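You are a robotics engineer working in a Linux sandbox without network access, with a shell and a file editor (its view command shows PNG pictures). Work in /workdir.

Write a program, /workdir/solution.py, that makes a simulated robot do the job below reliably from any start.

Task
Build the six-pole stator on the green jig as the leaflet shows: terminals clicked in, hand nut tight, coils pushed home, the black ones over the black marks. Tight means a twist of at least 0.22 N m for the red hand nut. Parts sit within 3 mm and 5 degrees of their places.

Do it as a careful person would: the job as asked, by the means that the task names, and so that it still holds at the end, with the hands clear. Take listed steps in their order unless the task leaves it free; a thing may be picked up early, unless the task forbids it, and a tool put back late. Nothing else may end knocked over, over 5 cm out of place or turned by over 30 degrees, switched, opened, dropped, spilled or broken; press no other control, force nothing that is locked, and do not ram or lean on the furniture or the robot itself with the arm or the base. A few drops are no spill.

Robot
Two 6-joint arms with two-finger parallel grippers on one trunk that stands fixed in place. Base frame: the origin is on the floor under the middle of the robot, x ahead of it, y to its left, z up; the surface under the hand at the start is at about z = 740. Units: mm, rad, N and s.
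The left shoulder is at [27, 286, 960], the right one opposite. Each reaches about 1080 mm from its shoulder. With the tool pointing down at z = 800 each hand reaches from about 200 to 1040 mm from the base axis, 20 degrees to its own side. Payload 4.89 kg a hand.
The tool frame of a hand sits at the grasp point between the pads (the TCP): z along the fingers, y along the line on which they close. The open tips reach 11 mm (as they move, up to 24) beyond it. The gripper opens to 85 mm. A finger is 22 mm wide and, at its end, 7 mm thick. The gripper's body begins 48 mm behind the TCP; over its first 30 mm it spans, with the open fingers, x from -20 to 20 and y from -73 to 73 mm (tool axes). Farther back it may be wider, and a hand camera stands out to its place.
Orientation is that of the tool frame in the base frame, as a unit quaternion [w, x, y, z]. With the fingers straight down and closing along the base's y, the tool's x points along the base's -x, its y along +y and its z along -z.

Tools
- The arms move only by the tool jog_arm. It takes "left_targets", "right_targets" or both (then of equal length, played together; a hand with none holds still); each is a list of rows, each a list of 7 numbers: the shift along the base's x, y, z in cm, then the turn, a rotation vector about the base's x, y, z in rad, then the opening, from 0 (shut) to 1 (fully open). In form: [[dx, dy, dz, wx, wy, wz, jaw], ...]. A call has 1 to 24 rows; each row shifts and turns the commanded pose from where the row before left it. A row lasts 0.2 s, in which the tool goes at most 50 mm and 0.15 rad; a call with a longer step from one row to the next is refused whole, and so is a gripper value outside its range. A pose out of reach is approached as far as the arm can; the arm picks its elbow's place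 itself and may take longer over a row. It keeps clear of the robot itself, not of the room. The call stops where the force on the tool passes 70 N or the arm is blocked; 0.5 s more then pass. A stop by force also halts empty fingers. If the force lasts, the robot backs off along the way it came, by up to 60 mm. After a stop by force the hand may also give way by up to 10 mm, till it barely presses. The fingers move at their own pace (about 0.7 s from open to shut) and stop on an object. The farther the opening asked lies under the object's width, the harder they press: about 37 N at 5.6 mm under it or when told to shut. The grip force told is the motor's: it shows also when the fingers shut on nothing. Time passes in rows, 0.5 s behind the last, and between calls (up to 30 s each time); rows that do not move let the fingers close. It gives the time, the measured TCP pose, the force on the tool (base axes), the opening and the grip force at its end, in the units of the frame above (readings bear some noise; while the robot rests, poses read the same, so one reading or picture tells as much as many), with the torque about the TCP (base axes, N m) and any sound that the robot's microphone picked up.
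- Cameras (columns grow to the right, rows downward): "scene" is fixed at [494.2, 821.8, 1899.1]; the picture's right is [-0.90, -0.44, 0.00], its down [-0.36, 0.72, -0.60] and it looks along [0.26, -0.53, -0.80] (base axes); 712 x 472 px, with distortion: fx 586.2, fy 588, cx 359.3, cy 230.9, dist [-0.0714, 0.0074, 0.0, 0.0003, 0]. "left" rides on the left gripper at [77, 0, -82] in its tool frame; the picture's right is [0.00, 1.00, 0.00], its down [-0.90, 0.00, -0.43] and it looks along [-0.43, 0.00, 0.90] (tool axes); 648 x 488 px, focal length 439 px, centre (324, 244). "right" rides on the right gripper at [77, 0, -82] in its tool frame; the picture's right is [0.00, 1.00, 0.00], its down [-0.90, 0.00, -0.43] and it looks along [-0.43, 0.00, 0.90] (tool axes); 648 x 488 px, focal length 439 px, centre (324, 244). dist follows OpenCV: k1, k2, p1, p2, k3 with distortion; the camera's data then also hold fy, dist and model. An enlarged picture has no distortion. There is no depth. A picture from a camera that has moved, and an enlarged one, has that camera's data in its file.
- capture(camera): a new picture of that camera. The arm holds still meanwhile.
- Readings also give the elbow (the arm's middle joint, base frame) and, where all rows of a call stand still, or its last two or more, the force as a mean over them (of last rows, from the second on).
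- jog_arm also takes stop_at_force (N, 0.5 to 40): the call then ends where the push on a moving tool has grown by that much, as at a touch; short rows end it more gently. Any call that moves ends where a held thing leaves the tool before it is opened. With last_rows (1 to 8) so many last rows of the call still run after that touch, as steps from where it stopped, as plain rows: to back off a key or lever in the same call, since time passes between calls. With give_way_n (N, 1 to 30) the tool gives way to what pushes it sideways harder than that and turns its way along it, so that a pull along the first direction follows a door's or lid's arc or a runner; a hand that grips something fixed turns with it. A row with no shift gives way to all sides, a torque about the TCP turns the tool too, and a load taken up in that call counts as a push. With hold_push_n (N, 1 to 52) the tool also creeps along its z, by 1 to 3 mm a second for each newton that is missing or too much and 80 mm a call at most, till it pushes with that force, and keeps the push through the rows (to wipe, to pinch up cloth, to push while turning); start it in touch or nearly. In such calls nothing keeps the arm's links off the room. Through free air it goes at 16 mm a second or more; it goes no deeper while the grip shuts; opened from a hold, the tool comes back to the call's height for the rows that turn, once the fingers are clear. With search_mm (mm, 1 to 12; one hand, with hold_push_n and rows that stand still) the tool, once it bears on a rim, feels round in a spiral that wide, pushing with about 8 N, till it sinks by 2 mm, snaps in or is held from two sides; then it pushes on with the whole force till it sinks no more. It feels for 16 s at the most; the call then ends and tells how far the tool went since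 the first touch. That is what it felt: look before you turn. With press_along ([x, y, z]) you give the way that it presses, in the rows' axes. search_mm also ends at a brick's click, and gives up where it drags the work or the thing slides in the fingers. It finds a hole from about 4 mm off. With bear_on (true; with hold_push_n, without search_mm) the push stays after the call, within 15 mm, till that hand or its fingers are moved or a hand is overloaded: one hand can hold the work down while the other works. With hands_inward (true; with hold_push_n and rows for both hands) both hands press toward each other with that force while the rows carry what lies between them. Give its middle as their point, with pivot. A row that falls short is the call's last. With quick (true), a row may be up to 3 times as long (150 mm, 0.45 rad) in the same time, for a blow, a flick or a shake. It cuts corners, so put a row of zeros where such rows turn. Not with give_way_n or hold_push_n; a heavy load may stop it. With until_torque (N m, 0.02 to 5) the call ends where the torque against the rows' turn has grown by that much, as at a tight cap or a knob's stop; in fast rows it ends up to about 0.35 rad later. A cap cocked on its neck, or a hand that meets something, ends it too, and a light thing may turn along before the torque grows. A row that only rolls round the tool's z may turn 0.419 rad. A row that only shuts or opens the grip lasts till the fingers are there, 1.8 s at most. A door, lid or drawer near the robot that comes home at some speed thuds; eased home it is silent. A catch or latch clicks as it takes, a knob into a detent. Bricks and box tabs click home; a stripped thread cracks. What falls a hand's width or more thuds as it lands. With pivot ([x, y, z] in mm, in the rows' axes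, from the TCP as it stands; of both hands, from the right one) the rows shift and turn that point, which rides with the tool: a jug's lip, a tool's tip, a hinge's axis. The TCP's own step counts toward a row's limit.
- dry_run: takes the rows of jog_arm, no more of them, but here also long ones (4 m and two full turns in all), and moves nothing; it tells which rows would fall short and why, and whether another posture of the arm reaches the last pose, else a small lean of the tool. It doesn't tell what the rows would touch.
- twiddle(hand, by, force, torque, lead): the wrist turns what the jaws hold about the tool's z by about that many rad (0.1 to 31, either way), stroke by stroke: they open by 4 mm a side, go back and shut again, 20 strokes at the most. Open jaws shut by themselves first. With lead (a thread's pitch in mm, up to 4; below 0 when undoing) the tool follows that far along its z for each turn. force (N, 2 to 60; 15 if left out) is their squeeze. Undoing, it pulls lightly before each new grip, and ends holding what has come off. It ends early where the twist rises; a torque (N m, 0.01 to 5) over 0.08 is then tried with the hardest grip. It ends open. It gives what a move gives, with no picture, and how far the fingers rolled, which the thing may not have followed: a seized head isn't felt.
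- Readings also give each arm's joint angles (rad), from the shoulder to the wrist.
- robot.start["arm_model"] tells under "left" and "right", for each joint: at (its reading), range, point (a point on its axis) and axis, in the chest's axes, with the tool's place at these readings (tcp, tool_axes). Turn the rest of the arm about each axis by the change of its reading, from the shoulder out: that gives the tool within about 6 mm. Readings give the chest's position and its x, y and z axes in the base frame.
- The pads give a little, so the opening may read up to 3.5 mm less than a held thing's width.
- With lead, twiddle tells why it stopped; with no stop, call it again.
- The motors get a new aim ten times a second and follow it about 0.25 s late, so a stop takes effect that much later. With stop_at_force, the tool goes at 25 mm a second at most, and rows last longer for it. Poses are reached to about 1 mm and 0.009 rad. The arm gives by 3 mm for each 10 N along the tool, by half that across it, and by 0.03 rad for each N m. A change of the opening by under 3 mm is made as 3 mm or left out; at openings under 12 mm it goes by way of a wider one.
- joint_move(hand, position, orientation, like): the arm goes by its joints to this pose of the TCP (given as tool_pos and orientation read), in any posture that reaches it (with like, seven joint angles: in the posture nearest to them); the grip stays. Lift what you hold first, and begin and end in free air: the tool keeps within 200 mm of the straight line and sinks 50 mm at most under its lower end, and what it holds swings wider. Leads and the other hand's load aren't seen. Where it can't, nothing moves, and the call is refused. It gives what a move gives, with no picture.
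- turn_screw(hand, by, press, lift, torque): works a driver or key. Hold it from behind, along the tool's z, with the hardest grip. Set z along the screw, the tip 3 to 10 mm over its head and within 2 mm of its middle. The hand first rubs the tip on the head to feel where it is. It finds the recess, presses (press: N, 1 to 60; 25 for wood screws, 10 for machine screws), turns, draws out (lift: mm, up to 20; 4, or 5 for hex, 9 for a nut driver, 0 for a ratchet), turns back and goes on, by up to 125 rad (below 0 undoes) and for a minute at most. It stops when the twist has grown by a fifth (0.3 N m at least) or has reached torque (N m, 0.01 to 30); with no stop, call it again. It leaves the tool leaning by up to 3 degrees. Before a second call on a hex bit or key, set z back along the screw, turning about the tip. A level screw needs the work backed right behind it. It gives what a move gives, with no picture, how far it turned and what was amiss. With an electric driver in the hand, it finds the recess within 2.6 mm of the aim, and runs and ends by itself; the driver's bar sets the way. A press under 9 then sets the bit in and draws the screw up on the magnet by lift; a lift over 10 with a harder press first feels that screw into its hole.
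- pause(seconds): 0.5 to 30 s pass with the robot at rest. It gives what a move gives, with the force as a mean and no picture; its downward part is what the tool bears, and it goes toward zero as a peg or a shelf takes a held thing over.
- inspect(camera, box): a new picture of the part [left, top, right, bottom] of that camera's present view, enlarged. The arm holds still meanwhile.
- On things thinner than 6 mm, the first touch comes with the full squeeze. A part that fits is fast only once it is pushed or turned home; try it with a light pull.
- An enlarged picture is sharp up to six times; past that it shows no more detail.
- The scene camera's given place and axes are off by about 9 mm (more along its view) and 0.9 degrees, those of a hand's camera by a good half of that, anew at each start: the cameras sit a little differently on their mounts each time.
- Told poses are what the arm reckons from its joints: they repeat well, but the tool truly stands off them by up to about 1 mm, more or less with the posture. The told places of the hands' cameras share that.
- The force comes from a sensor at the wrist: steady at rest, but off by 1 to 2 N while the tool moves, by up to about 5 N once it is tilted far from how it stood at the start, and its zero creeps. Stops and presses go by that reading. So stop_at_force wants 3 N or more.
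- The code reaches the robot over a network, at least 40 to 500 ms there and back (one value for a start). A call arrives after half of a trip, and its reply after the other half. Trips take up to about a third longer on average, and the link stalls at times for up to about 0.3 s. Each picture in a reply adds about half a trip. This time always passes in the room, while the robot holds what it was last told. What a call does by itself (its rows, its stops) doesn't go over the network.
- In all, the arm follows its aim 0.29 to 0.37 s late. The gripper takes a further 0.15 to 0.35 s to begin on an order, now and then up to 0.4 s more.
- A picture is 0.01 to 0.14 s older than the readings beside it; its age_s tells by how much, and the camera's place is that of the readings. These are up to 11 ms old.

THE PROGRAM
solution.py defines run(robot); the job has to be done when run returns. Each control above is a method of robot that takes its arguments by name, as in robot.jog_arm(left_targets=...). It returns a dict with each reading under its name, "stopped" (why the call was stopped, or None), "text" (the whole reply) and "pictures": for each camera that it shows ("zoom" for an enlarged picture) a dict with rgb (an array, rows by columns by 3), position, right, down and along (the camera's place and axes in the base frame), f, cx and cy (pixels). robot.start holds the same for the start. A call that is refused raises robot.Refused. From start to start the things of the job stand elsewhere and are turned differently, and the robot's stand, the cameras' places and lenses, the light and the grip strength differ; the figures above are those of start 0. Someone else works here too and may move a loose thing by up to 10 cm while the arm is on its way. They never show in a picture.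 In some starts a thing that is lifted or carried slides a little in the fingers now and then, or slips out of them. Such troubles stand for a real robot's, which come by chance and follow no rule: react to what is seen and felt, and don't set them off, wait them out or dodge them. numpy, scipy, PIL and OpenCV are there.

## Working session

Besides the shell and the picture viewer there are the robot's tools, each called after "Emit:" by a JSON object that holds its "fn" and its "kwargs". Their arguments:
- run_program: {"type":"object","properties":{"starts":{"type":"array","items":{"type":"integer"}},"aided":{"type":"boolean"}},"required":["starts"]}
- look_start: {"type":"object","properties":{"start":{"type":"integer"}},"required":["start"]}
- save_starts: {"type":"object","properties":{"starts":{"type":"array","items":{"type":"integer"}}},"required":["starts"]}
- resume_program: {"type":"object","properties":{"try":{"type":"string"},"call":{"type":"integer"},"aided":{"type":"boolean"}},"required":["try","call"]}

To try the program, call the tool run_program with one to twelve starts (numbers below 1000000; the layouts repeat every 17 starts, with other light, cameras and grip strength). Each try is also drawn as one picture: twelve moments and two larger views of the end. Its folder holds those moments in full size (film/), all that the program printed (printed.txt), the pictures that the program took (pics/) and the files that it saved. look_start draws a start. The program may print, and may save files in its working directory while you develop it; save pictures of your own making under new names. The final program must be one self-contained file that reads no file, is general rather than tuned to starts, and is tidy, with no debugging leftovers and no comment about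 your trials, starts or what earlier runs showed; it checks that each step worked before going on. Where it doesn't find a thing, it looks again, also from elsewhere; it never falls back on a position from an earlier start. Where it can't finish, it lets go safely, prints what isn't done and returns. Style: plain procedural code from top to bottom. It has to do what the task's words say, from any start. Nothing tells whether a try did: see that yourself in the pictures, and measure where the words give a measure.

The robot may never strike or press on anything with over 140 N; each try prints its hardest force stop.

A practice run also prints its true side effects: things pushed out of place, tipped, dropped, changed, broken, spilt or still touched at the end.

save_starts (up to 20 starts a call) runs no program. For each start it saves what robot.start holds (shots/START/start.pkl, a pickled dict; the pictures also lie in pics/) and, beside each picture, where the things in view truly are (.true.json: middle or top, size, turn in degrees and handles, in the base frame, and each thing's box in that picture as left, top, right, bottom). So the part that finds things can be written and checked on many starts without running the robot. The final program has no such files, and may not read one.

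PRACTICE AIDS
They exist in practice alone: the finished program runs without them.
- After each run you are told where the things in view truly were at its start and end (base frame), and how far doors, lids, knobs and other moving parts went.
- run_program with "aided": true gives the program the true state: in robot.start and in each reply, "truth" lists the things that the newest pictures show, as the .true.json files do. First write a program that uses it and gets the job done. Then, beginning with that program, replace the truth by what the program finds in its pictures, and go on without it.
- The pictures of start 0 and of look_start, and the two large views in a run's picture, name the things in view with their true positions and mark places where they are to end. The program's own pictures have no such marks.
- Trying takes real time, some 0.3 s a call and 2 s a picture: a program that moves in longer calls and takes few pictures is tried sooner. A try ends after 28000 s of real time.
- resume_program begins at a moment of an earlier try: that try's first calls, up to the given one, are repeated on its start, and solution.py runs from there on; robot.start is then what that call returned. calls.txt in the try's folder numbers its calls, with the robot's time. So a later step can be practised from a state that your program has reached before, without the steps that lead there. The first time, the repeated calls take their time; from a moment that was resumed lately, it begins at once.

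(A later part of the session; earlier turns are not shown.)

```bash
cd /workdir && cat src/e_survey.py src/f_find.py
```

```text
# ----------------------------------------------------------------------------
# Finding the jig, and by it how the hand cameras truly sit.
# ----------------------------------------------------------------------------

OVERVIEW = [(x * side, y) for y, side in ((300, 1), (70, -1), (-150, 1), (-370, -1)) for x in (-125, 125)]


def nearer_hand(point):
    return min(HANDS, key=lambda hand: math.dist(arms[hand]["base"], point))


def view_from_above(point, distance=390.0, lean=0.0, swing=0.0):
    """A whole view of this point, or None if no hand can take one."""
    for hand in (nearer_hand(point), other(nearer_hand(point))):
        T = viewing_pose(hand, point, distance, 0.0, lean, swing)
        if T is not None:
            travel(hand, T, FULL_OPENING)
            return look(hand)
    return None


def table_relative(view):
    """The picture's colours as multiples of the table's."""
    if "relative" not in view:
        image = smooth_image(view) + 1
        sample = image[::4, ::4].reshape(-1, 3)
        sample = sample[(sample.min(1) > 0.62 * sample.max(1)) & (sample.sum(1) >= np.median(sample.sum(1)))]
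        view["relative"] = image / (np.median(sample, 0) if len(sample) > 50 else 150.0).astype(np.float32)
    return view["relative"]


def blobs(view, mask, height):
    """Place, on a level plane, and seen area in square mm of each patch of the mask."""
    _, _, sizes, middles = cv2.connectedComponentsWithStats(mask.astype(np.uint8))
    found = []
    for size, middle in zip(sizes[1:, cv2.CC_STAT_AREA], middles[1:]):
        point = point_at(view, middle, height)
        if size >= 8 and np.linalg.norm(point - view["T"][:3, 3]) < 620:
            found.append((point, size * (project(view, point)[1] / view["f"]) ** 2))
    return found


def best_of(fits):
    return max(fits, key=lambda result: result[1], default=(None, 0.0))


def find_jig():
    """Looks over the table until it sees the jig. Returns its rough pose, or None."""
    for x, y in ((700, 100), (780, 200), (620, 0), (780, -100), (600, 300), (600, -280), (800, 420), (800, -380), (450, 0)):
        view = view_from_above(np.array([x, y, cell["table"]]), 430)
        if view is None:
            continue
        red, green, blue = table_relative(view).transpose(2, 0, 1)
        for point, area in blobs(view, (green > 1.25 * red) & (green > 1.08 * blue), cell["table"] + 12):
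            if 11000 < area < 28000:
                seat = np.r_[point[:2], cell["table"] + JIG_HEIGHT]
                results = seek(view, JIG, [pose(seat) @ spin(a * DEG) for a in range(0, 360, 4)], 35, 1.2)
                T, share = best_of(fit([view], JIG, T, (15, 15, 15, 0.02, 0.02, 0.1), (4, 3, 2, 1.2, 0.8)) for _, T in results[:4])
                if share > 0.6:
                    return T
    return None


def calibrate(hand, jig):
    """Looks at the jig from several sides and works out where the camera sits. Returns the jig's pose or None."""
    seen = []
    middle = place(jig, (0, 0, -5))
    for roll, lean, swing in ((0, -0.3, 0), (-1.2, 0, 0), (-2.2, 0.3, 0), (0, 0.6, 0.5), (0, 0.6, -0.5), (1.2, 0, 0), (2.2, 0.3, 0)):
        T = viewing_pose(hand, middle, 260, roll, lean, swing)
        if T is None or place(T, (0, 0, 11))[2] < cell["table"] + TRAVEL_HEIGHT:
            continue
        travel(hand, T, FULL_OPENING)
        view = look(hand, middle, 80)
        for _, T in seek(view, JIG, [jig @ spin(a * DEG) for a in (-3, 0, 3)], 25)[:1]:
            T, share = fit([view], JIG, T, (15, 15, 15, 0.03, 0.03, 0.05), (3, 2, 1.2, 0.7, 0.4, 0.3))
            if share > 0.6:
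                seen.append((view["tool"], inverse(view["T"]) @ T))
    if len(seen) < 4:
        return None

    def unpack(x):
        return pose(x[:3], turn(x[3:6])), jig @ pose(x[6:9], turn(x[9:12]))

    def misses(x):
        mount, T = unpack(x)
        errors = [inverse(T) @ tool @ CAMERA_MOUNT @ mount @ in_camera for tool, in_camera in seen]
        return np.concatenate([np.r_[E[:3, 3], 150 * turn_of(E[:3, :3])] / 0.2 for E in errors] + [x[:3] / 6, x[3:6] / 0.01])

    solved = least_squares(misses, np.zeros(12), loss="soft_l1")
    solved = least_squares(misses, solved.x, loss="cauchy", f_scale=2.0)
    arms[hand]["mount"], T = unpack(solved.x)
    return T


def locate_jig():
    """Finds the jig and makes both arms agree on its place."""
    rough = find_jig()
    by_right = None if rough is None else calibrate("right", rough)
    by_left = None if by_right is None else calibrate("left", rough)
    if by_left is None:
        return False
    cell["jig"] = pose(by_left[:3, 3]) @ spin(math.atan2(by_left[1, 0], by_left[0, 0]))
    cell["table"] = by_left[2, 3] - JIG_HEIGHT
    arms["right"]["shift"] = (by_left - by_right)[:3, 3]
    return True


# ----------------------------------------------------------------------------
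# Finding the fixtures and the loose parts. A part is a dict of kind and pose.
# ----------------------------------------------------------------------------

def middle_of(part):
    return place(part["T"], MIDDLES[part["kind"]])


def slabs_of(parts):
    return [piece for part in parts for piece in moved_slabs(SHAPES[part["kind"]]["slabs"], part["T"])]


def jig_slabs():
    return moved_slabs(JIG["slabs"], cell["jig"])


def add_fixture(shape, T):
    cell["fixtures"] += moved_slabs(shape["slabs"], T)


def top_of(piece):
    return place(inverse(piece["back"]), piece["high"])[2]


def ground_under(point):
    """The point of the table, or of a low fixture on it, that lies under this one."""
    tops = [top_of(piece) for piece in cell["fixtures"] if outline_distance(piece, *place(piece["back"], point)[:2]) < 0]
    return np.r_[point[:2], max([cell["table"]] + [top for top in tops if top < cell["table"] + PEDESTAL_HEIGHT + 1])]


def covered(view, slabs, point, margin=1.0):
    """Whether the line of sight through the point, down to the table, meets one of the slabs."""
    end = point_at(view, project(view, point)[0], cell["table"])
    return hidden(slabs, end[None], view["T"][:3, 3], margin)[0]


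def find_fixtures(views):
    """Adds the jig, the leaflet and the racks to the things to keep clear of."""
    add_fixture(JIG, cell["jig"])
    level, flat = pose((0, 0, cell["table"])), (8, 8, 0.5, 0.001, 0.001, 0.05)
    leaflets = []
    for view in views:
        red, green, blue = table_relative(view).transpose(2, 0, 1)
        for point, area in blobs(view, (green > 1.35 * red) & (green > 1.1 * blue), cell["table"] + 44):
            if 600 < area < 5000 and not covered(view, cell["fixtures"], point):
                facing = shifted(level, point * [1, 1, 0]) @ spin(math.atan2(point[1], point[0]))
                guesses = [facing @ spin(a * DEG) @ pose((-22, y, 0)) for a in range(-36, 37, 4) for y in (121, -40)]
                leaflets += seek(view, LEAFLET, guesses, 30, 2.5)[:1]
    leaflets.sort(key=lambda result: -result[0])
    T, share = best_of(fit(views, LEAFLET, T, flat, (8, 5, 3, 2), most=200) for _, T in leaflets[:4])
    if share > 0.35:
        add_fixture(LEAFLET, T)
    racks = [(score, T, view) for view in views
             for score, T in sweep(view, RACK, [level @ spin(a * DEG) for a in range(0, 180, 10)], 3.0, 2)[:6]]
    for _, T, view in sorted(racks, key=lambda result: -result[0])[:14]:
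        if not covered(view, cell["fixtures"], T[:3, 3]):
            T, share = fit(views, RACK, T, flat, (4, 3, 2, 1.2), cell["fixtures"], most=200)
            if share > 0.45:
                add_fixture(RACK, T)


def rest_poses(kind, at, step):
    return [resting(kind, up, a * DEG, at) for up, period in RESTS[kind] for a in np.arange(0, max(period, 1), step)]


def colour_patches(view):
    """For each coloured kind, its pixels and the least and most area that it shows."""
    red, green, blue = table_relative(view).transpose(2, 0, 1)
    hue = (green - blue) / np.maximum(red - blue, 1e-3)
    warm = (red > 1.35 * blue) & (red > 0.2) & (red > green)
    grey = cv2.resize(green, None, fx=0.25, fy=0.25, interpolation=cv2.INTER_AREA)
    around = cv2.resize(cv2.medianBlur(np.clip(100 * grey, 0, 255).astype(np.uint8), 25), green.shape[::-1]) / 100
    copper = warm & (hue > 0.26) & (hue < 0.52)
    return [("plate", warm & (hue > 0.1) & (hue < 0.36) & (red < 2.5 * blue), 600, 2200),
            ("nut", warm & (hue < 0.14), 300, 1600),
            ("copper coil", copper & (red > 2.7 * blue), 70, 900),
            ("black coil", (green < 0.5 * around) & (red < 1.2 * blue) & (green < 1.15 * blue), 130, 1100),
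            ("terminal", warm & (hue > 0.52) & (hue < 0.85) & (red > 1.5 * blue), 50, 230),
            ("rivet", copper, 45, 200)]


def coil_kind(view, T):
    """Tells a coil's kind by the colour of its winding; None if that doesn't show."""
    spots = np.array([(x, 12.7 * y + 6 * z * s, 13.9 * z + 6 * y * s) for x in (-5, 0, 5) for s in (-1, 0, 1)
                      for y, z in ((1, 0), (-1, 0), (0, 1), (0, -1))])
    pixels = project(view, place(T, spots))[0]
    shown = in_frame(view, pixels) & ~hidden(slabs_of([dict(kind="black coil", T=T)]) + view["fingers"],
                                             place(T, spots), view["T"][:3, 3])
    red, green, blue = table_relative(view)[tuple(np.round(pixels[shown]).astype(int).T[::-1])].T
    if np.sum(red > 1.8 * blue) > max(2, 0.3 * len(red)):
        return "copper coil"
    return "black coil" if np.sum((green < 0.6) & (red < 1.3 * blue)) > max(3, 0.6 * len(red)) else None


def parts_in(view, kinds):
    """The loose parts of these kinds that a whole view shows, roughly placed."""
    found = []
    cover = [piece for piece in cell["fixtures"] if top_of(piece) > cell["table"] + 15] + slabs_of(cell["built"])

    def is_free(point, margin=1.0):
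        return (math.dist(point, cell["jig"][:3, 3]) < 600 and in_frame(view, project(view, point)[0], 12)
                and not covered(view, cover + view["fingers"], point, margin))

    def weigh(kind, guesses, least):
        T, share = best_of(fit([view], SHAPES[kind], T, (3, 3, 0.5, 0.01, 0.01, 0.1), (SIZES[kind] / 10 + 0.5, 1.5, 1.0),
                               cover, most=200) for T in guesses)
        kind = coil_kind(view, T) if share > least and "coil" in kind else kind
        if share > least and kind:
            found.append(dict(kind=kind, T=T, share=share, seen=view))
            cover.extend(slabs_of(found[-1:]))

    def sweep_for(kind, up, height, grain, least):
        yaws = range(0, 60, 6) if kind == "pack" else range(0, 1 if up is Z else 180, 10)
        guesses = [resting(kind, up, a * DEG, (cell["table"] + height) * Z) for a in yaws]
        for score, T in sweep(view, SHAPES[kind], guesses, grain, 4)[:12]:
            if score > 0.1 and is_free(place(T, MIDDLES[kind]), 15):
                weigh(kind, [T], least)

    for part in cell["parts"]:
        if is_free(middle_of(part)):
            weigh(part["kind"], [part["T"]], 0.75)
    for height in (PEDESTAL_HEIGHT, 0) if "pack" in kinds else ():
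        sweep_for("pack", Z, height, 3.0, 0.6)
    for kind, mask, least, most in colour_patches(view):
        for point, area in blobs(view, mask, cell["table"] + 14):
            if kind in kinds and least < area < most and is_free(point, 15 if kind == "plate" else 1):
                at = np.r_[point[:2], cell["table"] + PEDESTAL_HEIGHT] if kind == "plate" else ground_under(point)
                results = seek(view, SHAPES[kind], rest_poses(kind, at, 15), 0.5 * SIZES[kind] + 8, max(0.9, SIZES[kind] / 16))
                weigh(kind, [T for _, T in results[:3]], 0.68 if kind == "black coil" else 0.55)
    for up in (Z, X) if "collar" in kinds else ():
        sweep_for("collar", up, 0, 1.5, 0.5 if up is Z else 0.65)
    return found


def overlap(a, b):
    if math.dist(middle_of(a)[:2], middle_of(b)[:2]) < max(9, 0.55 * SIZES[a["kind"]], 0.55 * SIZES[b["kind"]]):
        return True
    return clearance(slabs_of([a]), place(b["T"], POINTS[b["kind"]][::5]), 1.0) < -2.0


def merit(part):
    """A large shape that fits is surer than a small one."""
    return part["share"] + 0.2 * math.log(SIZES[part["kind"]])


def notice(view, kinds):
    """Enters what the view shows in the list of loose parts, and comes to doubt what it should show but doesn't."""
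    for part in parts_in(view, kinds):
        rivals = [old for old in cell["parts"] if overlap(old, part)]
        if all(merit(part) > merit(old) - 0.15 * (old["kind"] == part["kind"]) for old in rivals):
            forget(*rivals)
            cell["parts"].append(part)
        for old in rivals:
            if old["kind"] == part["kind"]:
                old["seen"] = view
    for old in list(cell["parts"]):
        if old["seen"] is not view and in_plain_sight(view, middle_of(old), SIZES[old["kind"]]):
            old["share"] -= 0.2
            if old["share"] < 0.35:
                forget(old)


def in_plain_sight(view, point, size):
    pixel, depth = project(view, point)
    return depth < 450 and in_frame(view, pixel, 20 + size * view["f"] / depth) and not covered(view, view["fingers"], point, 10)


def forget(*parts):
    cell["parts"] = [part for part in cell["parts"] if not any(part is gone for gone in parts)]


def survey():
    views = [view_from_above(np.r_[cell["jig"][:2, 3] + spot, cell["table"]]) for spot in OVERVIEW]
    views = [view for view in views if view]
    find_fixtures(views)
    for view in views:
        notice(view, SHAPES)
    for part in cell["parts"]:
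        if part["kind"] in ("pack", "plate"):
            add_fixture(PEDESTAL, pose(np.r_[part["T"][:2, 3], cell["table"]]))


# ----------------------------------------------------------------------------
# Close looks.
# ----------------------------------------------------------------------------

def keyed(views, kind, T):
    """Of the turns that look alike, the one that has the keyway where the views show it."""
    if kind not in ("pack", "plate"):
        return T
    top = pose((0, 0, POINTS[kind][:, 2].max()))
    turns = [T @ spin(a * DEG) for a in range(0, 360, RESTS[kind][0][1])]
    return max(turns, key=lambda P: fit(views, KEYWAY, P @ top, [0.05] * 3 + [0.001] * 3, (0.3,))[1])


def two_views(hand, point, radius):
    """Enlarged views of a point: from where the hand is, and from another side."""
    views = [look(hand, point, radius)]
    for swing in (0.6, -0.6, 0.0):
        T = viewing_pose(hand, point, 235, 0.0, 0.45, swing * (1 if hand == "left" else -1))
        if T is not None and travel(hand, T):
            return views + [look(hand, point, radius)]
    return views


def any_poses(kind, middle):
    """Poses about a middle for all ways in which the part can lie, propped up or not."""
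    most, step = {"pack": (50, 10), "plate": (60, 10), "nut": (180, 15), "rivet": (180, 15), "terminal": (180, 15)}.get(kind, (90, 15))
    period = 1 if kind in ("rivet", "terminal", "collar") else RESTS[kind][0][1]
    turns = [turn(tilt * DEG * heading(toward)) @ turn(yaw * DEG * Z) for tilt in range(0, most + 1, step)
             for toward in np.linspace(0, 2 * math.pi, 1 + round(300 / step * math.sin(tilt * DEG)), endpoint=False)
             for yaw in range(0, period, 6 if kind == "pack" else 15)]
    return [pose(middle - R @ MIDDLES[kind], R) for R in turns]


def triangulated(views, kind, T, cover):
    """Fits the pose to the first view, slides it along the line of sight to where the second shows it, and fits both.

    The two cameras' told places disagree a little, so the second is shifted to agree with the first.
    """
    shape, reach = SHAPES[kind], (1.2, 0.7, 0.4, 0.3)
    T, share = fit(views[:1], shape, T, (2, 2, 0.5, 0.07, 0.07, 0.1), (1.8, *reach), cover, most=300)
    if len(views) < 2 or share < 0.4:
        return T, share
    first, second = [unit(place(T, MIDDLES[kind]) - view["T"][:3, 3]) for view in views]
    across = unit(np.cross(first, second))
    guesses = [shifted(T, first * along + across * aside) for along in np.arange(-22, 23, 1.0) for aside in (-1, 0, 1)]
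    for _, P in seek(views[1], shape, guesses, 0.4, 0.6, cover)[:1]:
        axes = np.array([first, across, np.cross(first, across)]).T
        P = fit(views[1:], shape, P, (3, 1, 0.01, 0.003, 0.003, 0.003), reach, cover, axes, 300)[0]
        aside = across * ((P - T)[:3, 3] @ across)
        agreed = dict(views[1], T=shifted(views[1]["T"], -aside))
        return fit([views[0], agreed], shape, shifted(P, -aside), (2, 2, 2, 0.1, 0.1, 0.1), reach, cover)
    return T, 0.0


def pose_in(views, kind, guesses, cover, tries):
    """The pose near one of the guesses that best fits the views, and how well."""
    results = seek(views[0], SHAPES[kind], guesses, 9, SIZES[kind] / 25, cover)
    return best_of(triangulated(views, kind, T, cover) for _, T in results[:tries])


def settled(kind, T):
    """The pose made to rest on the ground if it nearly does, and how much higher the part was seen."""
    middle = place(T, MIDDLES[kind])
    for up, _ in RESTS[kind]:
        if abs(up[2]) < 0.9 and kind in ("rivet", "terminal", "collar"):
            up = unit(T[2, :3] * [1, 1, 0]) * up[0] + up[2] * Z
        if T[2, :3] @ up > math.cos(4 * DEG):
            R = turn_between(T[:3, :3] @ up, Z) @ T[:3, :3]
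            T = pose(middle - R @ MIDDLES[kind], R)
    rise = place(T, POINTS[kind])[:, 2].min() - ground_under(middle)[2]
    return (shifted(T, -rise * Z), rise) if -4.0 < rise < 2.0 else (T, 0.0)


def examine(part):
    """Looks at a part from two sides. Returns it with its true pose, or None if it isn't there."""
    kind, point = part["kind"], middle_of(part)
    hand = "left" if kind != "terminal" and reachable("left", pose(point, DOWN), 0.96) else nearer_hand(point)
    T = viewing_pose(hand, point, 235)
    if T is None or not travel(hand, T, FULL_OPENING):
        forget(part)
        return None
    notice(look(hand), SHAPES)
    if not any(old is part for old in cell["parts"]):
        part = min([old for old in cell["parts"] if old["kind"] == kind and math.dist(middle_of(old), point) < 30] or [part],
                   key=lambda old: math.dist(middle_of(old), point))
    forget(part)
    point = middle_of(part)
    views = two_views(hand, point, SIZES[kind] + 10)
    cover = slabs_of(cell["built"] + [old for old in cell["parts"] if old["share"] > 0.7]) + jig_slabs()
    floor = point - Z * (point[2] - place(part["T"], POINTS[kind])[:, 2].min())
    T, share = pose_in(views, kind, [part["T"]] + rest_poses(kind, floor, 4 if kind == "pack" else 10), cover, 4)
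    if share < 0.72:
        T, share = best_of([(T, share), pose_in(views, kind, any_poses(kind, point), cover, 10)])
    if share < 0.55:
        return None
    T, rise = settled(kind, keyed(views, kind, T))
    part = dict(kind="coil" in kind and coil_kind(views[0], T) or kind, T=T, rise=rise, share=1.0, seen=None)
    forget(*[old for old in cell["parts"] if old["share"] < 0.8 and overlap(old, part)])
    cell["parts"].append(part)
    return part if part["kind"] == kind else None


# ----------------------------------------------------------------------------
# Searching for a part that was moved, dropped or overlooked.
# ----------------------------------------------------------------------------

def blank_known_edges(view, grain):
    """Takes the edges of the jig and of the known parts out of what seek is drawn to."""
    things = [(JIG, cell["jig"])] + [(SHAPES[part["kind"]], part["T"]) for part in cell["built"] + cell["parts"]]
    cover = jig_slabs() + slabs_of(cell["built"])
    scale = seek_scale(view, cell["jig"][:3, 3], grain)
    maps = edge_maps(view, scale)
    for shape, T in things:
        points, tangents = visible_edges(view, shape, T, [], 3000)
        shown = ~hidden(cover, place(T, points), view["T"][:3, 3], -0.7)
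        pixels, normals, _ = edge_normals(view, T, points[shown], tangents[shown])
        for (u, v), normal in zip(np.round((pixels + 0.5) * scale - 0.5).astype(int), normals):
            for k in (-1, 0, 1):
                cv2.circle(maps[(round(math.atan2(normal[1], normal[0]) * 8 / math.pi) + k) % 8], (int(u), int(v)), 2, 0, -1)
    return scale


def stray_on_work(kind, hand, swing):
    """Looks for a part that lies, in whatever way, on the jig or on what is built. Returns it, or None."""
    middle, grain = cell["jig"][:3, 3], max(0.8, SIZES[kind] / 22)
    T = viewing_pose(hand, middle, 270, 0.0, 0.1, swing)
    if T is None or not travel(hand, T, FULL_OPENING):
        return None
    views = two_views(hand, middle, 75 + SIZES[kind])
    scale, eye = blank_known_edges(views[0], grain), views[0]["T"][:3, 3]
    cover, fits = slabs_of(cell["built"]) + jig_slabs(), []
    for height in (-18, 8, 34):
        guesses = any_poses(kind, middle + height * Z)
        for _, T in seek(views[0], SHAPES[kind], guesses, 80, scale=scale)[:8]:
            point = place(T, MIDDLES[kind])
            R = turn_between(unit(middle + height * Z - eye), unit(point - eye)) @ T[:3, :3]
            fits.append(triangulated(views, kind, pose(point - R @ MIDDLES[kind], R), cover))
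    T, share = best_of((T, share) for T, share in fits if clearance(cover, place(T, POINTS[kind][::3]), 1.0) > -1.5)
    return examine(dict(kind=kind, T=T)) if share > 0.5 else None


def vantage_points(lead):
    """Point, distance, lean and swing of the views to take in search of a part: about a lead, or all over the table."""
    if lead is not None:
        lead = np.r_[lead[:2], cell["table"]]
        return ([(lead, 330, 0.0, 0.0), (lead, 280, 0.5, 0.7), (lead, 280, 0.5, -0.7)]
                + [(lead + 140 * way, 330, 0.0, 0.0) for way in headings(45, 90)])
    middle = np.r_[cell["jig"][:2, 3], cell["table"]]
    return ([(middle + (x, y, 0), 390, 0.0, 0.0) for x, y in OVERVIEW]
            + [(middle + (x * side, y, 0), 300, 0.3, 0.5 * side) for y, side in zip(range(470, -600, -170), [1, -1] * 4)
               for x in (-260, -90, 80, 250)])


def search(kind, lead=None):
    """Looks until it has found a further part of this kind. Returns it, or None."""
    known = [middle_of(part) for part in cell["parts"] if part["kind"] == kind]
    by_jig = lead is None or math.dist(lead[:2], cell["jig"][:2, 3]) < 150
    looks_at_work = [("left", 0.0), ("right", 0.0), ("left", -1.0), ("right", 1.0)] if by_jig else []
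    for count, (point, distance, lean, swing) in enumerate(vantage_points(lead)):
        view = view_from_above(point, distance, lean, swing)
        if view:
            notice(view, SHAPES)
        for part in sorted((part for part in cell["parts"] if part["kind"] == kind), key=lambda part: -part["share"]):
            if all(math.dist(middle_of(part), old) > 12 for old in known):
                known.append(middle_of(part))
                part = examine(part)
                if part:
                    return part
        if looks_at_work and count >= (len(OVERVIEW) if lead is None else 0):
            part = stray_on_work(kind, *looks_at_work.pop(0))
            if part:
                return part
    return None


def find_part(kind):
    """The next part of this kind, looked at closely; one that has gone astray comes first. None if there is none."""
    lead, cell["lead"] = cell["lead"], None
    part = None if lead is None else search(kind, lead)
    for _ in range(8):
        known = [part for part in cell["parts"] if part["kind"] == kind]
        if part or not known:
            break
        part = examine(max(known, key=lambda part: part["share"]))
    return part or search(kind)
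```

```bash
cd /workdir && cat src/g_plan.py src/h_handle.py
```

```text
# ----------------------------------------------------------------------------
# Choosing how to hold a part. A grip is the tool's pose in the part's frame.
# ----------------------------------------------------------------------------

def grips(uses, point, width, axes, approaches, asides, depths, cost=0.0):
    """Grips that close along the axes. Approach 0 comes from above; the tips pass the point by a depth."""
    family = []
    for axis in axes:
        for angle in approaches:
            along = turn(angle * DEG * axis) @ (-Z if abs(axis[2]) < 0.5 else -X)
            across = np.cross(axis, along)
            for aside in asides:
                for rank, depth in enumerate(depths):
                    tcp = point + aside * across + (depth - tip_reach(width - 2)) * along
                    family.append(dict(uses=uses, G=pose(tcp, np.array([across, axis, along]).T), width=width,
                                       cost=cost + abs(aside) / 8 + rank / 2))
    return family


def headings(first, step):
    return [heading(a * DEG) for a in range(first, 360, step)]


def spins(step):
    return np.array([spin(a * DEG) for a in range(0, 360, step)])


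ALL_ROUND, SLIGHT, SIDEWAYS = range(0, 360, 15), (0, 15, -15, 30, -30), range(45, 316, 15)
COIL_GRIPS = (grips("build shift", 0 * Z, 26.9, [Y], SLIGHT, [0], [4, -2])
              + grips("shift", 0 * Z, 26.9, [Y], ALL_ROUND, [0], [2, -3, -7], 0.5)
              + grips("shift", 0 * Z, 20.0, [X], ALL_ROUND, [0], [2, -3, -7], 0.5)
              + grips("shift", 0 * Z, 29.0, [Z], ALL_ROUND, [0], [2, -3], 1.0))
GRIPS = {
    "pack": grips("build shift", 2.3 * Z, 64.6, headings(30, 60), [0], [0], [3.0, 1.5]),
    "rivet": (grips("build shift", 22 * Z, 9.4, [Y], (*SLIGHT, 45, -45), [0, 5, -5], [3.5, 2.5])
              + grips("take", 22 * Z, 9.4, [Y], [0], [0], [3.5])
              + grips("give", 12 * Z, 5.0, [Y], (81.5, -81.5), [7, -7], [2.6, 2.0])
              + grips("shift", 12 * Z, 5.0, [Y], SIDEWAYS, [0, 5, -5, 8, -8], [2.5, 1.6], 1.0)
              + grips("shift", 12 * Z, 24.0, [Z, -Z], (0, 15, 30), [0, 7, -7], [2.0], 2.5)),
    "plate": (grips("build shift", 3 * Z, 55.0, headings(0, 15), [0], [0], [2.2])
              + grips("shift", 3 * Z, 55.0, headings(0, 30), SLIGHT[1:], [7, -7], [1.2], 1.0)),
    "terminal": (grips("build take", 15 * Z, 8.8, [Y], [0], [0], [4.0])
                 + grips("give", -1.8 * Z, 8.8, [Y], (90, -90), [0], [3.6, 2.8])
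                 + grips("shift", 9.5 * Z, 8.8, [Y], SIDEWAYS, [0, 4, -4, 8, -8], [3.6, 2.8, 2.0])
                 + grips("shift", 9.5 * Z, 19.0, [Z, -Z], (0, 15, 30), [0, 7.5, -7.5], [3.0, 2.0], 1.5)),
    "collar": (grips("build shift", 14 * Z, 32.0, [Y], SLIGHT, [0], [4, 1])
               + grips("shift", 10 * Z, 32.0, [Y], ALL_ROUND, [0], [4, 1], 0.5)),
    "nut": (grips("build shift", 14 * Z, 35.4, [heading(30 * DEG)], [0], [0], [4, 1])
            + grips("shift", 14 * Z, 35.4, [heading(30 * DEG)], ALL_ROUND, [0], [5, 2], 0.5)),
    "black coil": COIL_GRIPS,
    "copper coil": COIL_GRIPS,
}

# The turns that leave a part as it was.
HALF_TURNS = np.array([np.eye(4)] + [pose(R=turn(math.pi * axis)) for axis in (X, Y, Z)])
SYMMETRIES = {"pack": spins(360), "rivet": spins(15), "plate": spins(360), "terminal": spins(15), "collar": spins(15),
              "nut": spins(60), "black coil": HALF_TURNS, "copper coil": HALF_TURNS}

# The sides up, best first, with which a part may be set down to be gripped anew.
SET_DOWN = {"pack": [Z], "rivet": [RESTS["rivet"][1][0]], "plate": [Z], "terminal": [X], "collar": [Z], "nut": [Z, Y],
            "black coil": [Z], "copper coil": [Z]}


def grips_for(kind, use):
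    return sorted((grip for grip in GRIPS[kind] if use in grip["uses"]), key=lambda grip: grip["cost"])


def surroundings(part=None):
    """The slabs of what is fixed or built, and those of the other loose parts."""
    return cell["fixtures"] + slabs_of(cell["built"]), slabs_of([old for old in cell["parts"] if old is not part])


def opening_with_room(T, width, around, care):
    """An opening with which the gripper can come down to this pose and close there, and the room it leaves."""
    fixed, loose = around
    for opening in (min(FULL_OPENING, width + 13), width + 6):
        wide = place(T, gripper_points(opening))
        points = np.vstack([place(T, gripper_points(width - 2)), wide, wide + 14 * Z, wide + 30 * Z])
        if points[:, 2].min() > cell["table"] + 0.4:
            room = min(clearance(fixed, points, 6.0) - 0.5, clearance(loose, points, 8.0) - care)
            if room > 0:
                return opening, room
    return None, 0.0


def suits(kind, grip):
    """Whether the fingers, as they close, meet the part at the grip's width and not before."""
    if "suits" not in grip:
        grip["suits"] = clearance(SHAPES[kind]["slabs"], place(grip["G"], gripper_points(grip["width"] + 1)), 1.0) > -0.3
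    return grip["suits"]


def best_hold(hand, grip, poses, around, care, most=50 * DEG, bound=99.0):
    """Of these poses of a part, the one at which the hand holds it best by this grip; None if there is none."""
    tools = poses @ grip["G"]
    tilt = np.arccos(np.clip(-tools[:, 2, 2], -1, 1))
    stretch, roll = posture(hand, tools)
    costs = tilt / (15 * DEG) + np.abs(roll) / 6 + np.maximum(stretch - 0.95, 0) * 25
    for T in cell["failed"]:
        costs += 3 * ((np.linalg.norm(tools[:, :3, 3] - T[:3, 3], axis=1) < 6) & (np.abs(tools[:, :3, 1] @ T[:3, 1]) > 0.95))
    best = None
    for k in np.argsort(costs):
        if costs[k] > (best["cost"] if best else bound) - 0.2:
            break
        if tilt[k] < most and 0.3 < stretch[k] < 0.985 and abs(roll[k]) < ROLL_LIMIT - 0.1:
            opening, room = opening_with_room(tools[k], grip["width"], around, care)
            cost = costs[k] + max(0.0, 3 - room) / 3 + (0.7 if opening and opening < grip["width"] + 8 else 0)
            if opening and (best is None or cost < best["cost"]):
                best = dict(hand=hand, grip=grip, T=poses[k], opening=opening, cost=cost)
    return best


def best_move(part, use, targets, care):
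    """The best pair of holds that takes the part from where it is to one of the target poses, or None."""
    kind, around, best, least = part["kind"], surroundings(part), None, 99.0
    for grip in grips_for(kind, use):
        for hand in HANDS:
            cost = grip["cost"] + 0.4 * (hand != "left")
            if cost < least and suits(kind, grip):
                start = best_hold(hand, grip, part["T"] @ SYMMETRIES[kind], around, care, bound=least - cost)
                end = start and best_hold(hand, grip, targets, around, care, bound=least - cost - start["cost"])
                if end and cost + start["cost"] + end["cost"] < least:
                    best, least = (start, end), cost + start["cost"] + end["cost"]
    return best


def release_poses(step):
    return cell["jig"] @ step["seat"] @ pose(step["way"] * step["release"]) @ SYMMETRIES[step["kind"]]


def meeting_pose(giver, give, take):
    """Where a part is held for the handover: ahead of the robot, with both tools leaning down toward it."""
    a, b = give["G"][:3, 2], take["G"][:3, 2]
    up, leftward = -unit(a + b), unit(a - b) * (1 if giver == "right" else -1)
    return pose((cell["jig"][0, 3] - 170, 0, cell["table"] + 110), np.array([np.cross(leftward, up), leftward, up]))


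def best_handover(part, targets, care):
    """Holds for one hand to pick the part up, and for the other to take it over and to seat it; or None."""
    kind, around, options = part["kind"], surroundings(part), []
    for giver in HANDS:
        for take in grips_for(kind, "take"):
            end = best_hold(other(giver), take, targets, around, care, 10 * DEG)
            for give in grips_for(kind, "give") if end else ():
                start = suits(kind, give) and best_hold(giver, give, part["T"] @ SYMMETRIES[kind], around, care, 25 * DEG)
                meeting = meeting_pose(giver, give, take)
                for turned_take in (take["G"], spin(math.pi) @ take["G"]) if start else ():
                    if reachable(giver, meeting @ give["G"]) and reachable(other(giver), meeting @ turned_take):
                        camera_below = (meeting @ turned_take)[2, 0] < 0
                        cost = give["cost"] + start["cost"] + end["cost"] + 2 * camera_below + (giver == "left")
                        options.append((cost, start, dict(T=meeting, grip=dict(take, G=turned_take)), end))
    return min(options, key=lambda option: option[0])[1:] if options else None


def free_spot(part):
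    """A clear spot of the table, before the jig, that both hands reach."""
    fixed, loose = surroundings(part)
    spots = [np.r_[cell["jig"][:2, 3] + (x, y), cell["table"]] for x in (-150, -180, -210) for y in range(-240, 121, 30)]
    spots = [spot for spot in spots if all(reachable(hand, pose(spot + 20 * Z, DOWN), 0.93) for hand in HANDS)]
    return max(spots, key=lambda spot: clearance(fixed + loose, spot[None] + 8 * Z, 85.0) - 0.05 * abs(spot[1]))


def set_down_poses(kind, up, spot):
    return np.concatenate([resting(kind, up, a * DEG, spot + 0.8 * Z) @ SYMMETRIES[kind] for a in range(0, 360, 30)])


def best_shift(part, care):
    """Holds that set the part down at a free spot, if possible with its best side up; or None."""
    kind, spot = part["kind"], free_spot(part)
    for up in SET_DOWN[kind]:
        holds = best_move(part, "shift", set_down_poses(kind, up, spot), care)
        if holds:
            return holds
    return None


def best_nudge(part):
    """A hand and the two poses between which its shut fingers push the part into the open; or None."""
    (fixed, loose), middle = surroundings(part), middle_of(part)
    points, tips = place(part["T"], POINTS[part["kind"]][::4]), gripper_points(0.0)
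    best, least = None, 99.0
    for way in headings(0, 20):
        if min(clearance(fixed, points + way * d + 1.5 * Z, 1.0) for d in (5, 15, 30)) < -1.0:
            continue
        gain = clearance([piece for piece in fixed if top_of(piece) > points[:, 2].min() + 3], points + way * 35, 30.0)
        behind = middle + way * ((points - middle) @ way).min()
        for tilt, toward in [(0, X)] + [(tilt, toward) for tilt in (20, 35, 50, 63) for toward in headings(0, 30)]:
            for roll in range(0, 360, 45):
                R = turn(tilt * DEG * toward) @ turn(math.atan2(way[1], way[0]) * Z) @ DOWN @ turn(roll * DEG * Z)
                cost = tilt / 15 - gain / 10 + (roll % 90) / 90
                if cost >= least:
                    continue
                T = pose(behind, R)
                body = place(T, tips)
                T = shifted(T, (points[:, 2].min() + 2.0 - body[:, 2].min()) * Z)
                body = place(T, tips)
                low = body[body[:, 2] < points[:, 2].max()]
                T = shifted(T, (behind - low.mean(0)) * [1, 1, 0] - way * (((low - low.mean(0)) @ way).max() + 2))
                path = [T @ pose((0, 0, -d)) for d in (45, 30, 15, 0)] + [shifted(T, way * d) for d in (12, 24, 37)]
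                hands = [hand for hand in HANDS if reachable(hand, np.array(path)).all()]
                if hands and all(clearance(fixed + loose, place(P, tips), 2.0) > 0.7 for P in path[::-1]):
                    best, least = (hands[0], T, path[-1]), cost
    return best


def plan(part, step):
    """What to do with the part ("build", "shift" or "nudge") and how; or None twice."""
    targets = release_poses(step)
    for care in (2.0, -3.0):
        holds = best_move(part, "build", targets, care) or best_handover(part, targets, care)
        if holds:
            return "build", holds
        holds = best_shift(part, care)
        if holds:
            return "shift", holds
    push = best_nudge(part)
    return push and "nudge", push


# ----------------------------------------------------------------------------
# Picking up, handing over and setting down. A hold names a hand, its grip,
# the opening that it needs and the pose T of the part.
# ----------------------------------------------------------------------------

HOVER = 30.0


def holding(hold):
    width = hold["grip"]["width"]
    return arms[hold["hand"]]["hold"] is not None and width - 5.5 < opening_of(hold["hand"]) < width + 3


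def grasp(hold):
    arms[hold["hand"]]["hold"] = hold
    set_opening(hold["hand"], 0)
    return holding(hold)


def release(hand, opening):
    arms[hand]["hold"] = None
    set_opening(hand, opening)


def feel_to(hand, waypoints, force=5.0, step=1.5):
    """Moves slowly until it feels this force. Returns how far it stays short of the last waypoint."""
    way = unit((waypoints[-1] - (waypoints[-2] if len(waypoints) > 1 else arms[hand]["aim"]))[:3, 3])
    jog(hand, waypoints, step=step, stop_at_force=force)
    return (waypoints[-1] - tool_pose(hand))[:3, 3] @ way


def pick_up(part, hold):
    """Takes a last look, comes down on the part, grips and lifts it. Returns whether the hand holds it."""
    hand, kind, G = hold["hand"], part["kind"], hold["grip"]["G"]
    T = shifted(hold["T"], 0.5 * part["rise"] * Z)
    forget(part)
    cell["lead"] = middle_of(part)
    if not travel(hand, shifted(T @ G, HOVER * Z), hold["opening"]):
        cell["failed"].append(T @ G)
        return False
    view = look(hand, place(T, MIDDLES[kind]), SIZES[kind] + 6)
    cover = slabs_of(cell["built"] + [old for old in cell["parts"] if old["share"] > 0.7]) + jig_slabs()
    T, share = fit([view], SHAPES[kind], T, (2, 2, 0.3, 0.003, 0.003, 0.05), cover=cover)
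    if share < 0.5:
        cell["failed"].append(T @ G)
        return False
    sync(hand)
    short = feel_to(hand, [shifted(T @ G, (HOVER - 8) * Z), T @ G], step=2.0)
    if short < 2.5 and cell["reply"]["stopped"]:
        move_by(hand, 0.8 * Z)
    if short < 2.5 and grasp(hold) and feel_to(hand, [shifted(arms[hand]["aim"], HOVER * Z)], 15.0, 5.0) < 5 and holding(hold):
        cell["lead"] = None
        return True
    cell["failed"].append(T @ G)
    if arms[hand]["hold"]:
        feel_to(hand, [T @ G], step=2.0)
    let_go(hold)
    return False


def nudge(part, hand, start, end):
    """Pushes a part, which can't be gripped where it lies, with the shut fingers."""
    forget(part)
    cell["lead"] = middle_of(part) + (end - start)[:3, 3]
    back = pose((0, 0, -45))
    if travel(hand, start @ back, 0.0):
        if feel_to(hand, [start], 4.0, 2.0) < 4:
            feel_to(hand, [end], 10.0, 3.0)
        jog(hand, [arms[hand]["aim"] @ back], step=5.0, stop_at_force=10.0)


def held_pose(view, kind, G):
    """Where the view shows the part in the fingers, and how well; it may have slid or swung between the pads."""
    axes, T = view["tool"][:3, :3], view["tool"] @ inverse(G)
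    spread = (2.0, 0.4, 1.0, 0.02, 0.08, 0.03)
    best = fit([view], SHAPES[kind], T, spread, axes=axes)
    if best[1] < 0.7:
        pads = view["tool"] @ pose((0, 0, tip_reach(opening_of(view["hand"])) - 3))
        guesses = [pads @ pose((0, 0, z), turn(a * DEG * Y)) @ inverse(pads) @ T for a in range(-48, 49, 6) for z in (0, 4)]
        results = seek(view, SHAPES[kind], guesses, 8, SIZES[kind] / 25, plane=axes[:, 2])
        best = best_of([best] + [fit([view], SHAPES[kind], T, (3, 0.4, 3, 0.02, 0.08, 0.03), axes=axes) for _, T in results[:4]])
    return best


def true_grip(hold, kind):
    """Looks at the part in the fingers. Returns the grip as it is, or None if the part doesn't show there."""
    hand, G = hold["hand"], hold["grip"]["G"]
    view = look(hand, place(tool_pose(hand) @ inverse(G), MIDDLES[kind]), SIZES[kind] + 8)
    T, share = held_pose(view, kind, G)
    return inverse(T) @ view["tool"] if share > 0.5 else None


def let_go(hold):
    release(hold["hand"], hold["opening"])
    move_by(hold["hand"], HOVER * Z)
    sync(hold["hand"])


def set_down(kind, hold):
    """Carries the part to the hold's pose on the table and lets it go, unless it is lost on the way."""
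    hand, G = hold["hand"], hold["grip"]["G"]
    if not travel(hand, shifted(hold["T"] @ G, HOVER * Z)) or not arms[hand]["hold"]:
        return
    seen = true_grip(hold, kind)
    T = hold["T"] @ G
    if seen is not None and gap(seen, G)[1] < 0.3 and reachable(hand, hold["T"] @ seen):
        T = hold["T"] @ seen
    sync(hand)
    feel_to(hand, [shifted(T, (HOVER - 8) * Z), shifted(T, (-1.0 if seen is not None else -8.0) * Z)], 4.0, 2.0)
    if arms[hand]["hold"]:
        let_go(hold)
        cell["parts"].append(dict(kind=kind, T=hold["T"], share=1.01, seen=None))


def free_hands(kind):
    """Sets down what a hand still holds."""
    for hand in HANDS:
        for up in (SET_DOWN[kind] + [Z]) * 2:
            hold = arms[hand]["hold"]
            end = hold and best_hold(hand, hold["grip"], set_down_poses(kind, up, free_spot(None)), surroundings(), -3.0)
            if end:
                set_down(kind, end)


def hand_over(kind, give, meeting, take):
    """Passes the part from one hand to the other. Returns whether the other has it."""
    giver, taker = give["hand"], take["hand"]
    T, G = meeting["T"], meeting["grip"]["G"]
    arrived = travel(giver, T @ give["grip"]["G"], height=90.0)
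    held = true_grip(give, kind) if arrived and holding(give) else None
    if held is None:
        return False
    T = tool_pose(giver) @ inverse(held)
    if not travel(taker, T @ G @ pose((0, 0, -60)), take["grip"]["width"] + 12) or not holding(give):
        return False
    fingers = finger_slabs(tool_pose(giver), opening_of(giver))
    for distance in (24, 10):
        jog(taker, [T @ G @ pose((0, 0, -distance))], step=10.0, rest=2)
        view = look(taker, place(T, MIDDLES[kind]), 18)
        guesses = [P for _, P in seek(view, SHAPES[kind], [T], 4, 0.3, fingers, T[:3, 2])]
        T, share = best_of(fit([view], SHAPES[kind], P, (1.5, 1.5, 1.5, 0.02, 0.02, 0.02), cover=fingers) for P in guesses + [T])
        sync(taker)
    taken = share > 0.5 and holding(give) and feel_to(taker, [T @ G @ pose((0, 0, -6)), T @ G]) < 2.0
    taken = taken and grasp(take)
    if taken:
        release(giver, give["grip"]["width"] + 10)
        move_by(giver, -50 * tool_pose(giver)[:3, 2])
    else:
        release(taker, take["grip"]["width"] + 12)
        move_by(taker, -60 * tool_pose(taker)[:3, 2])
    return taken
```

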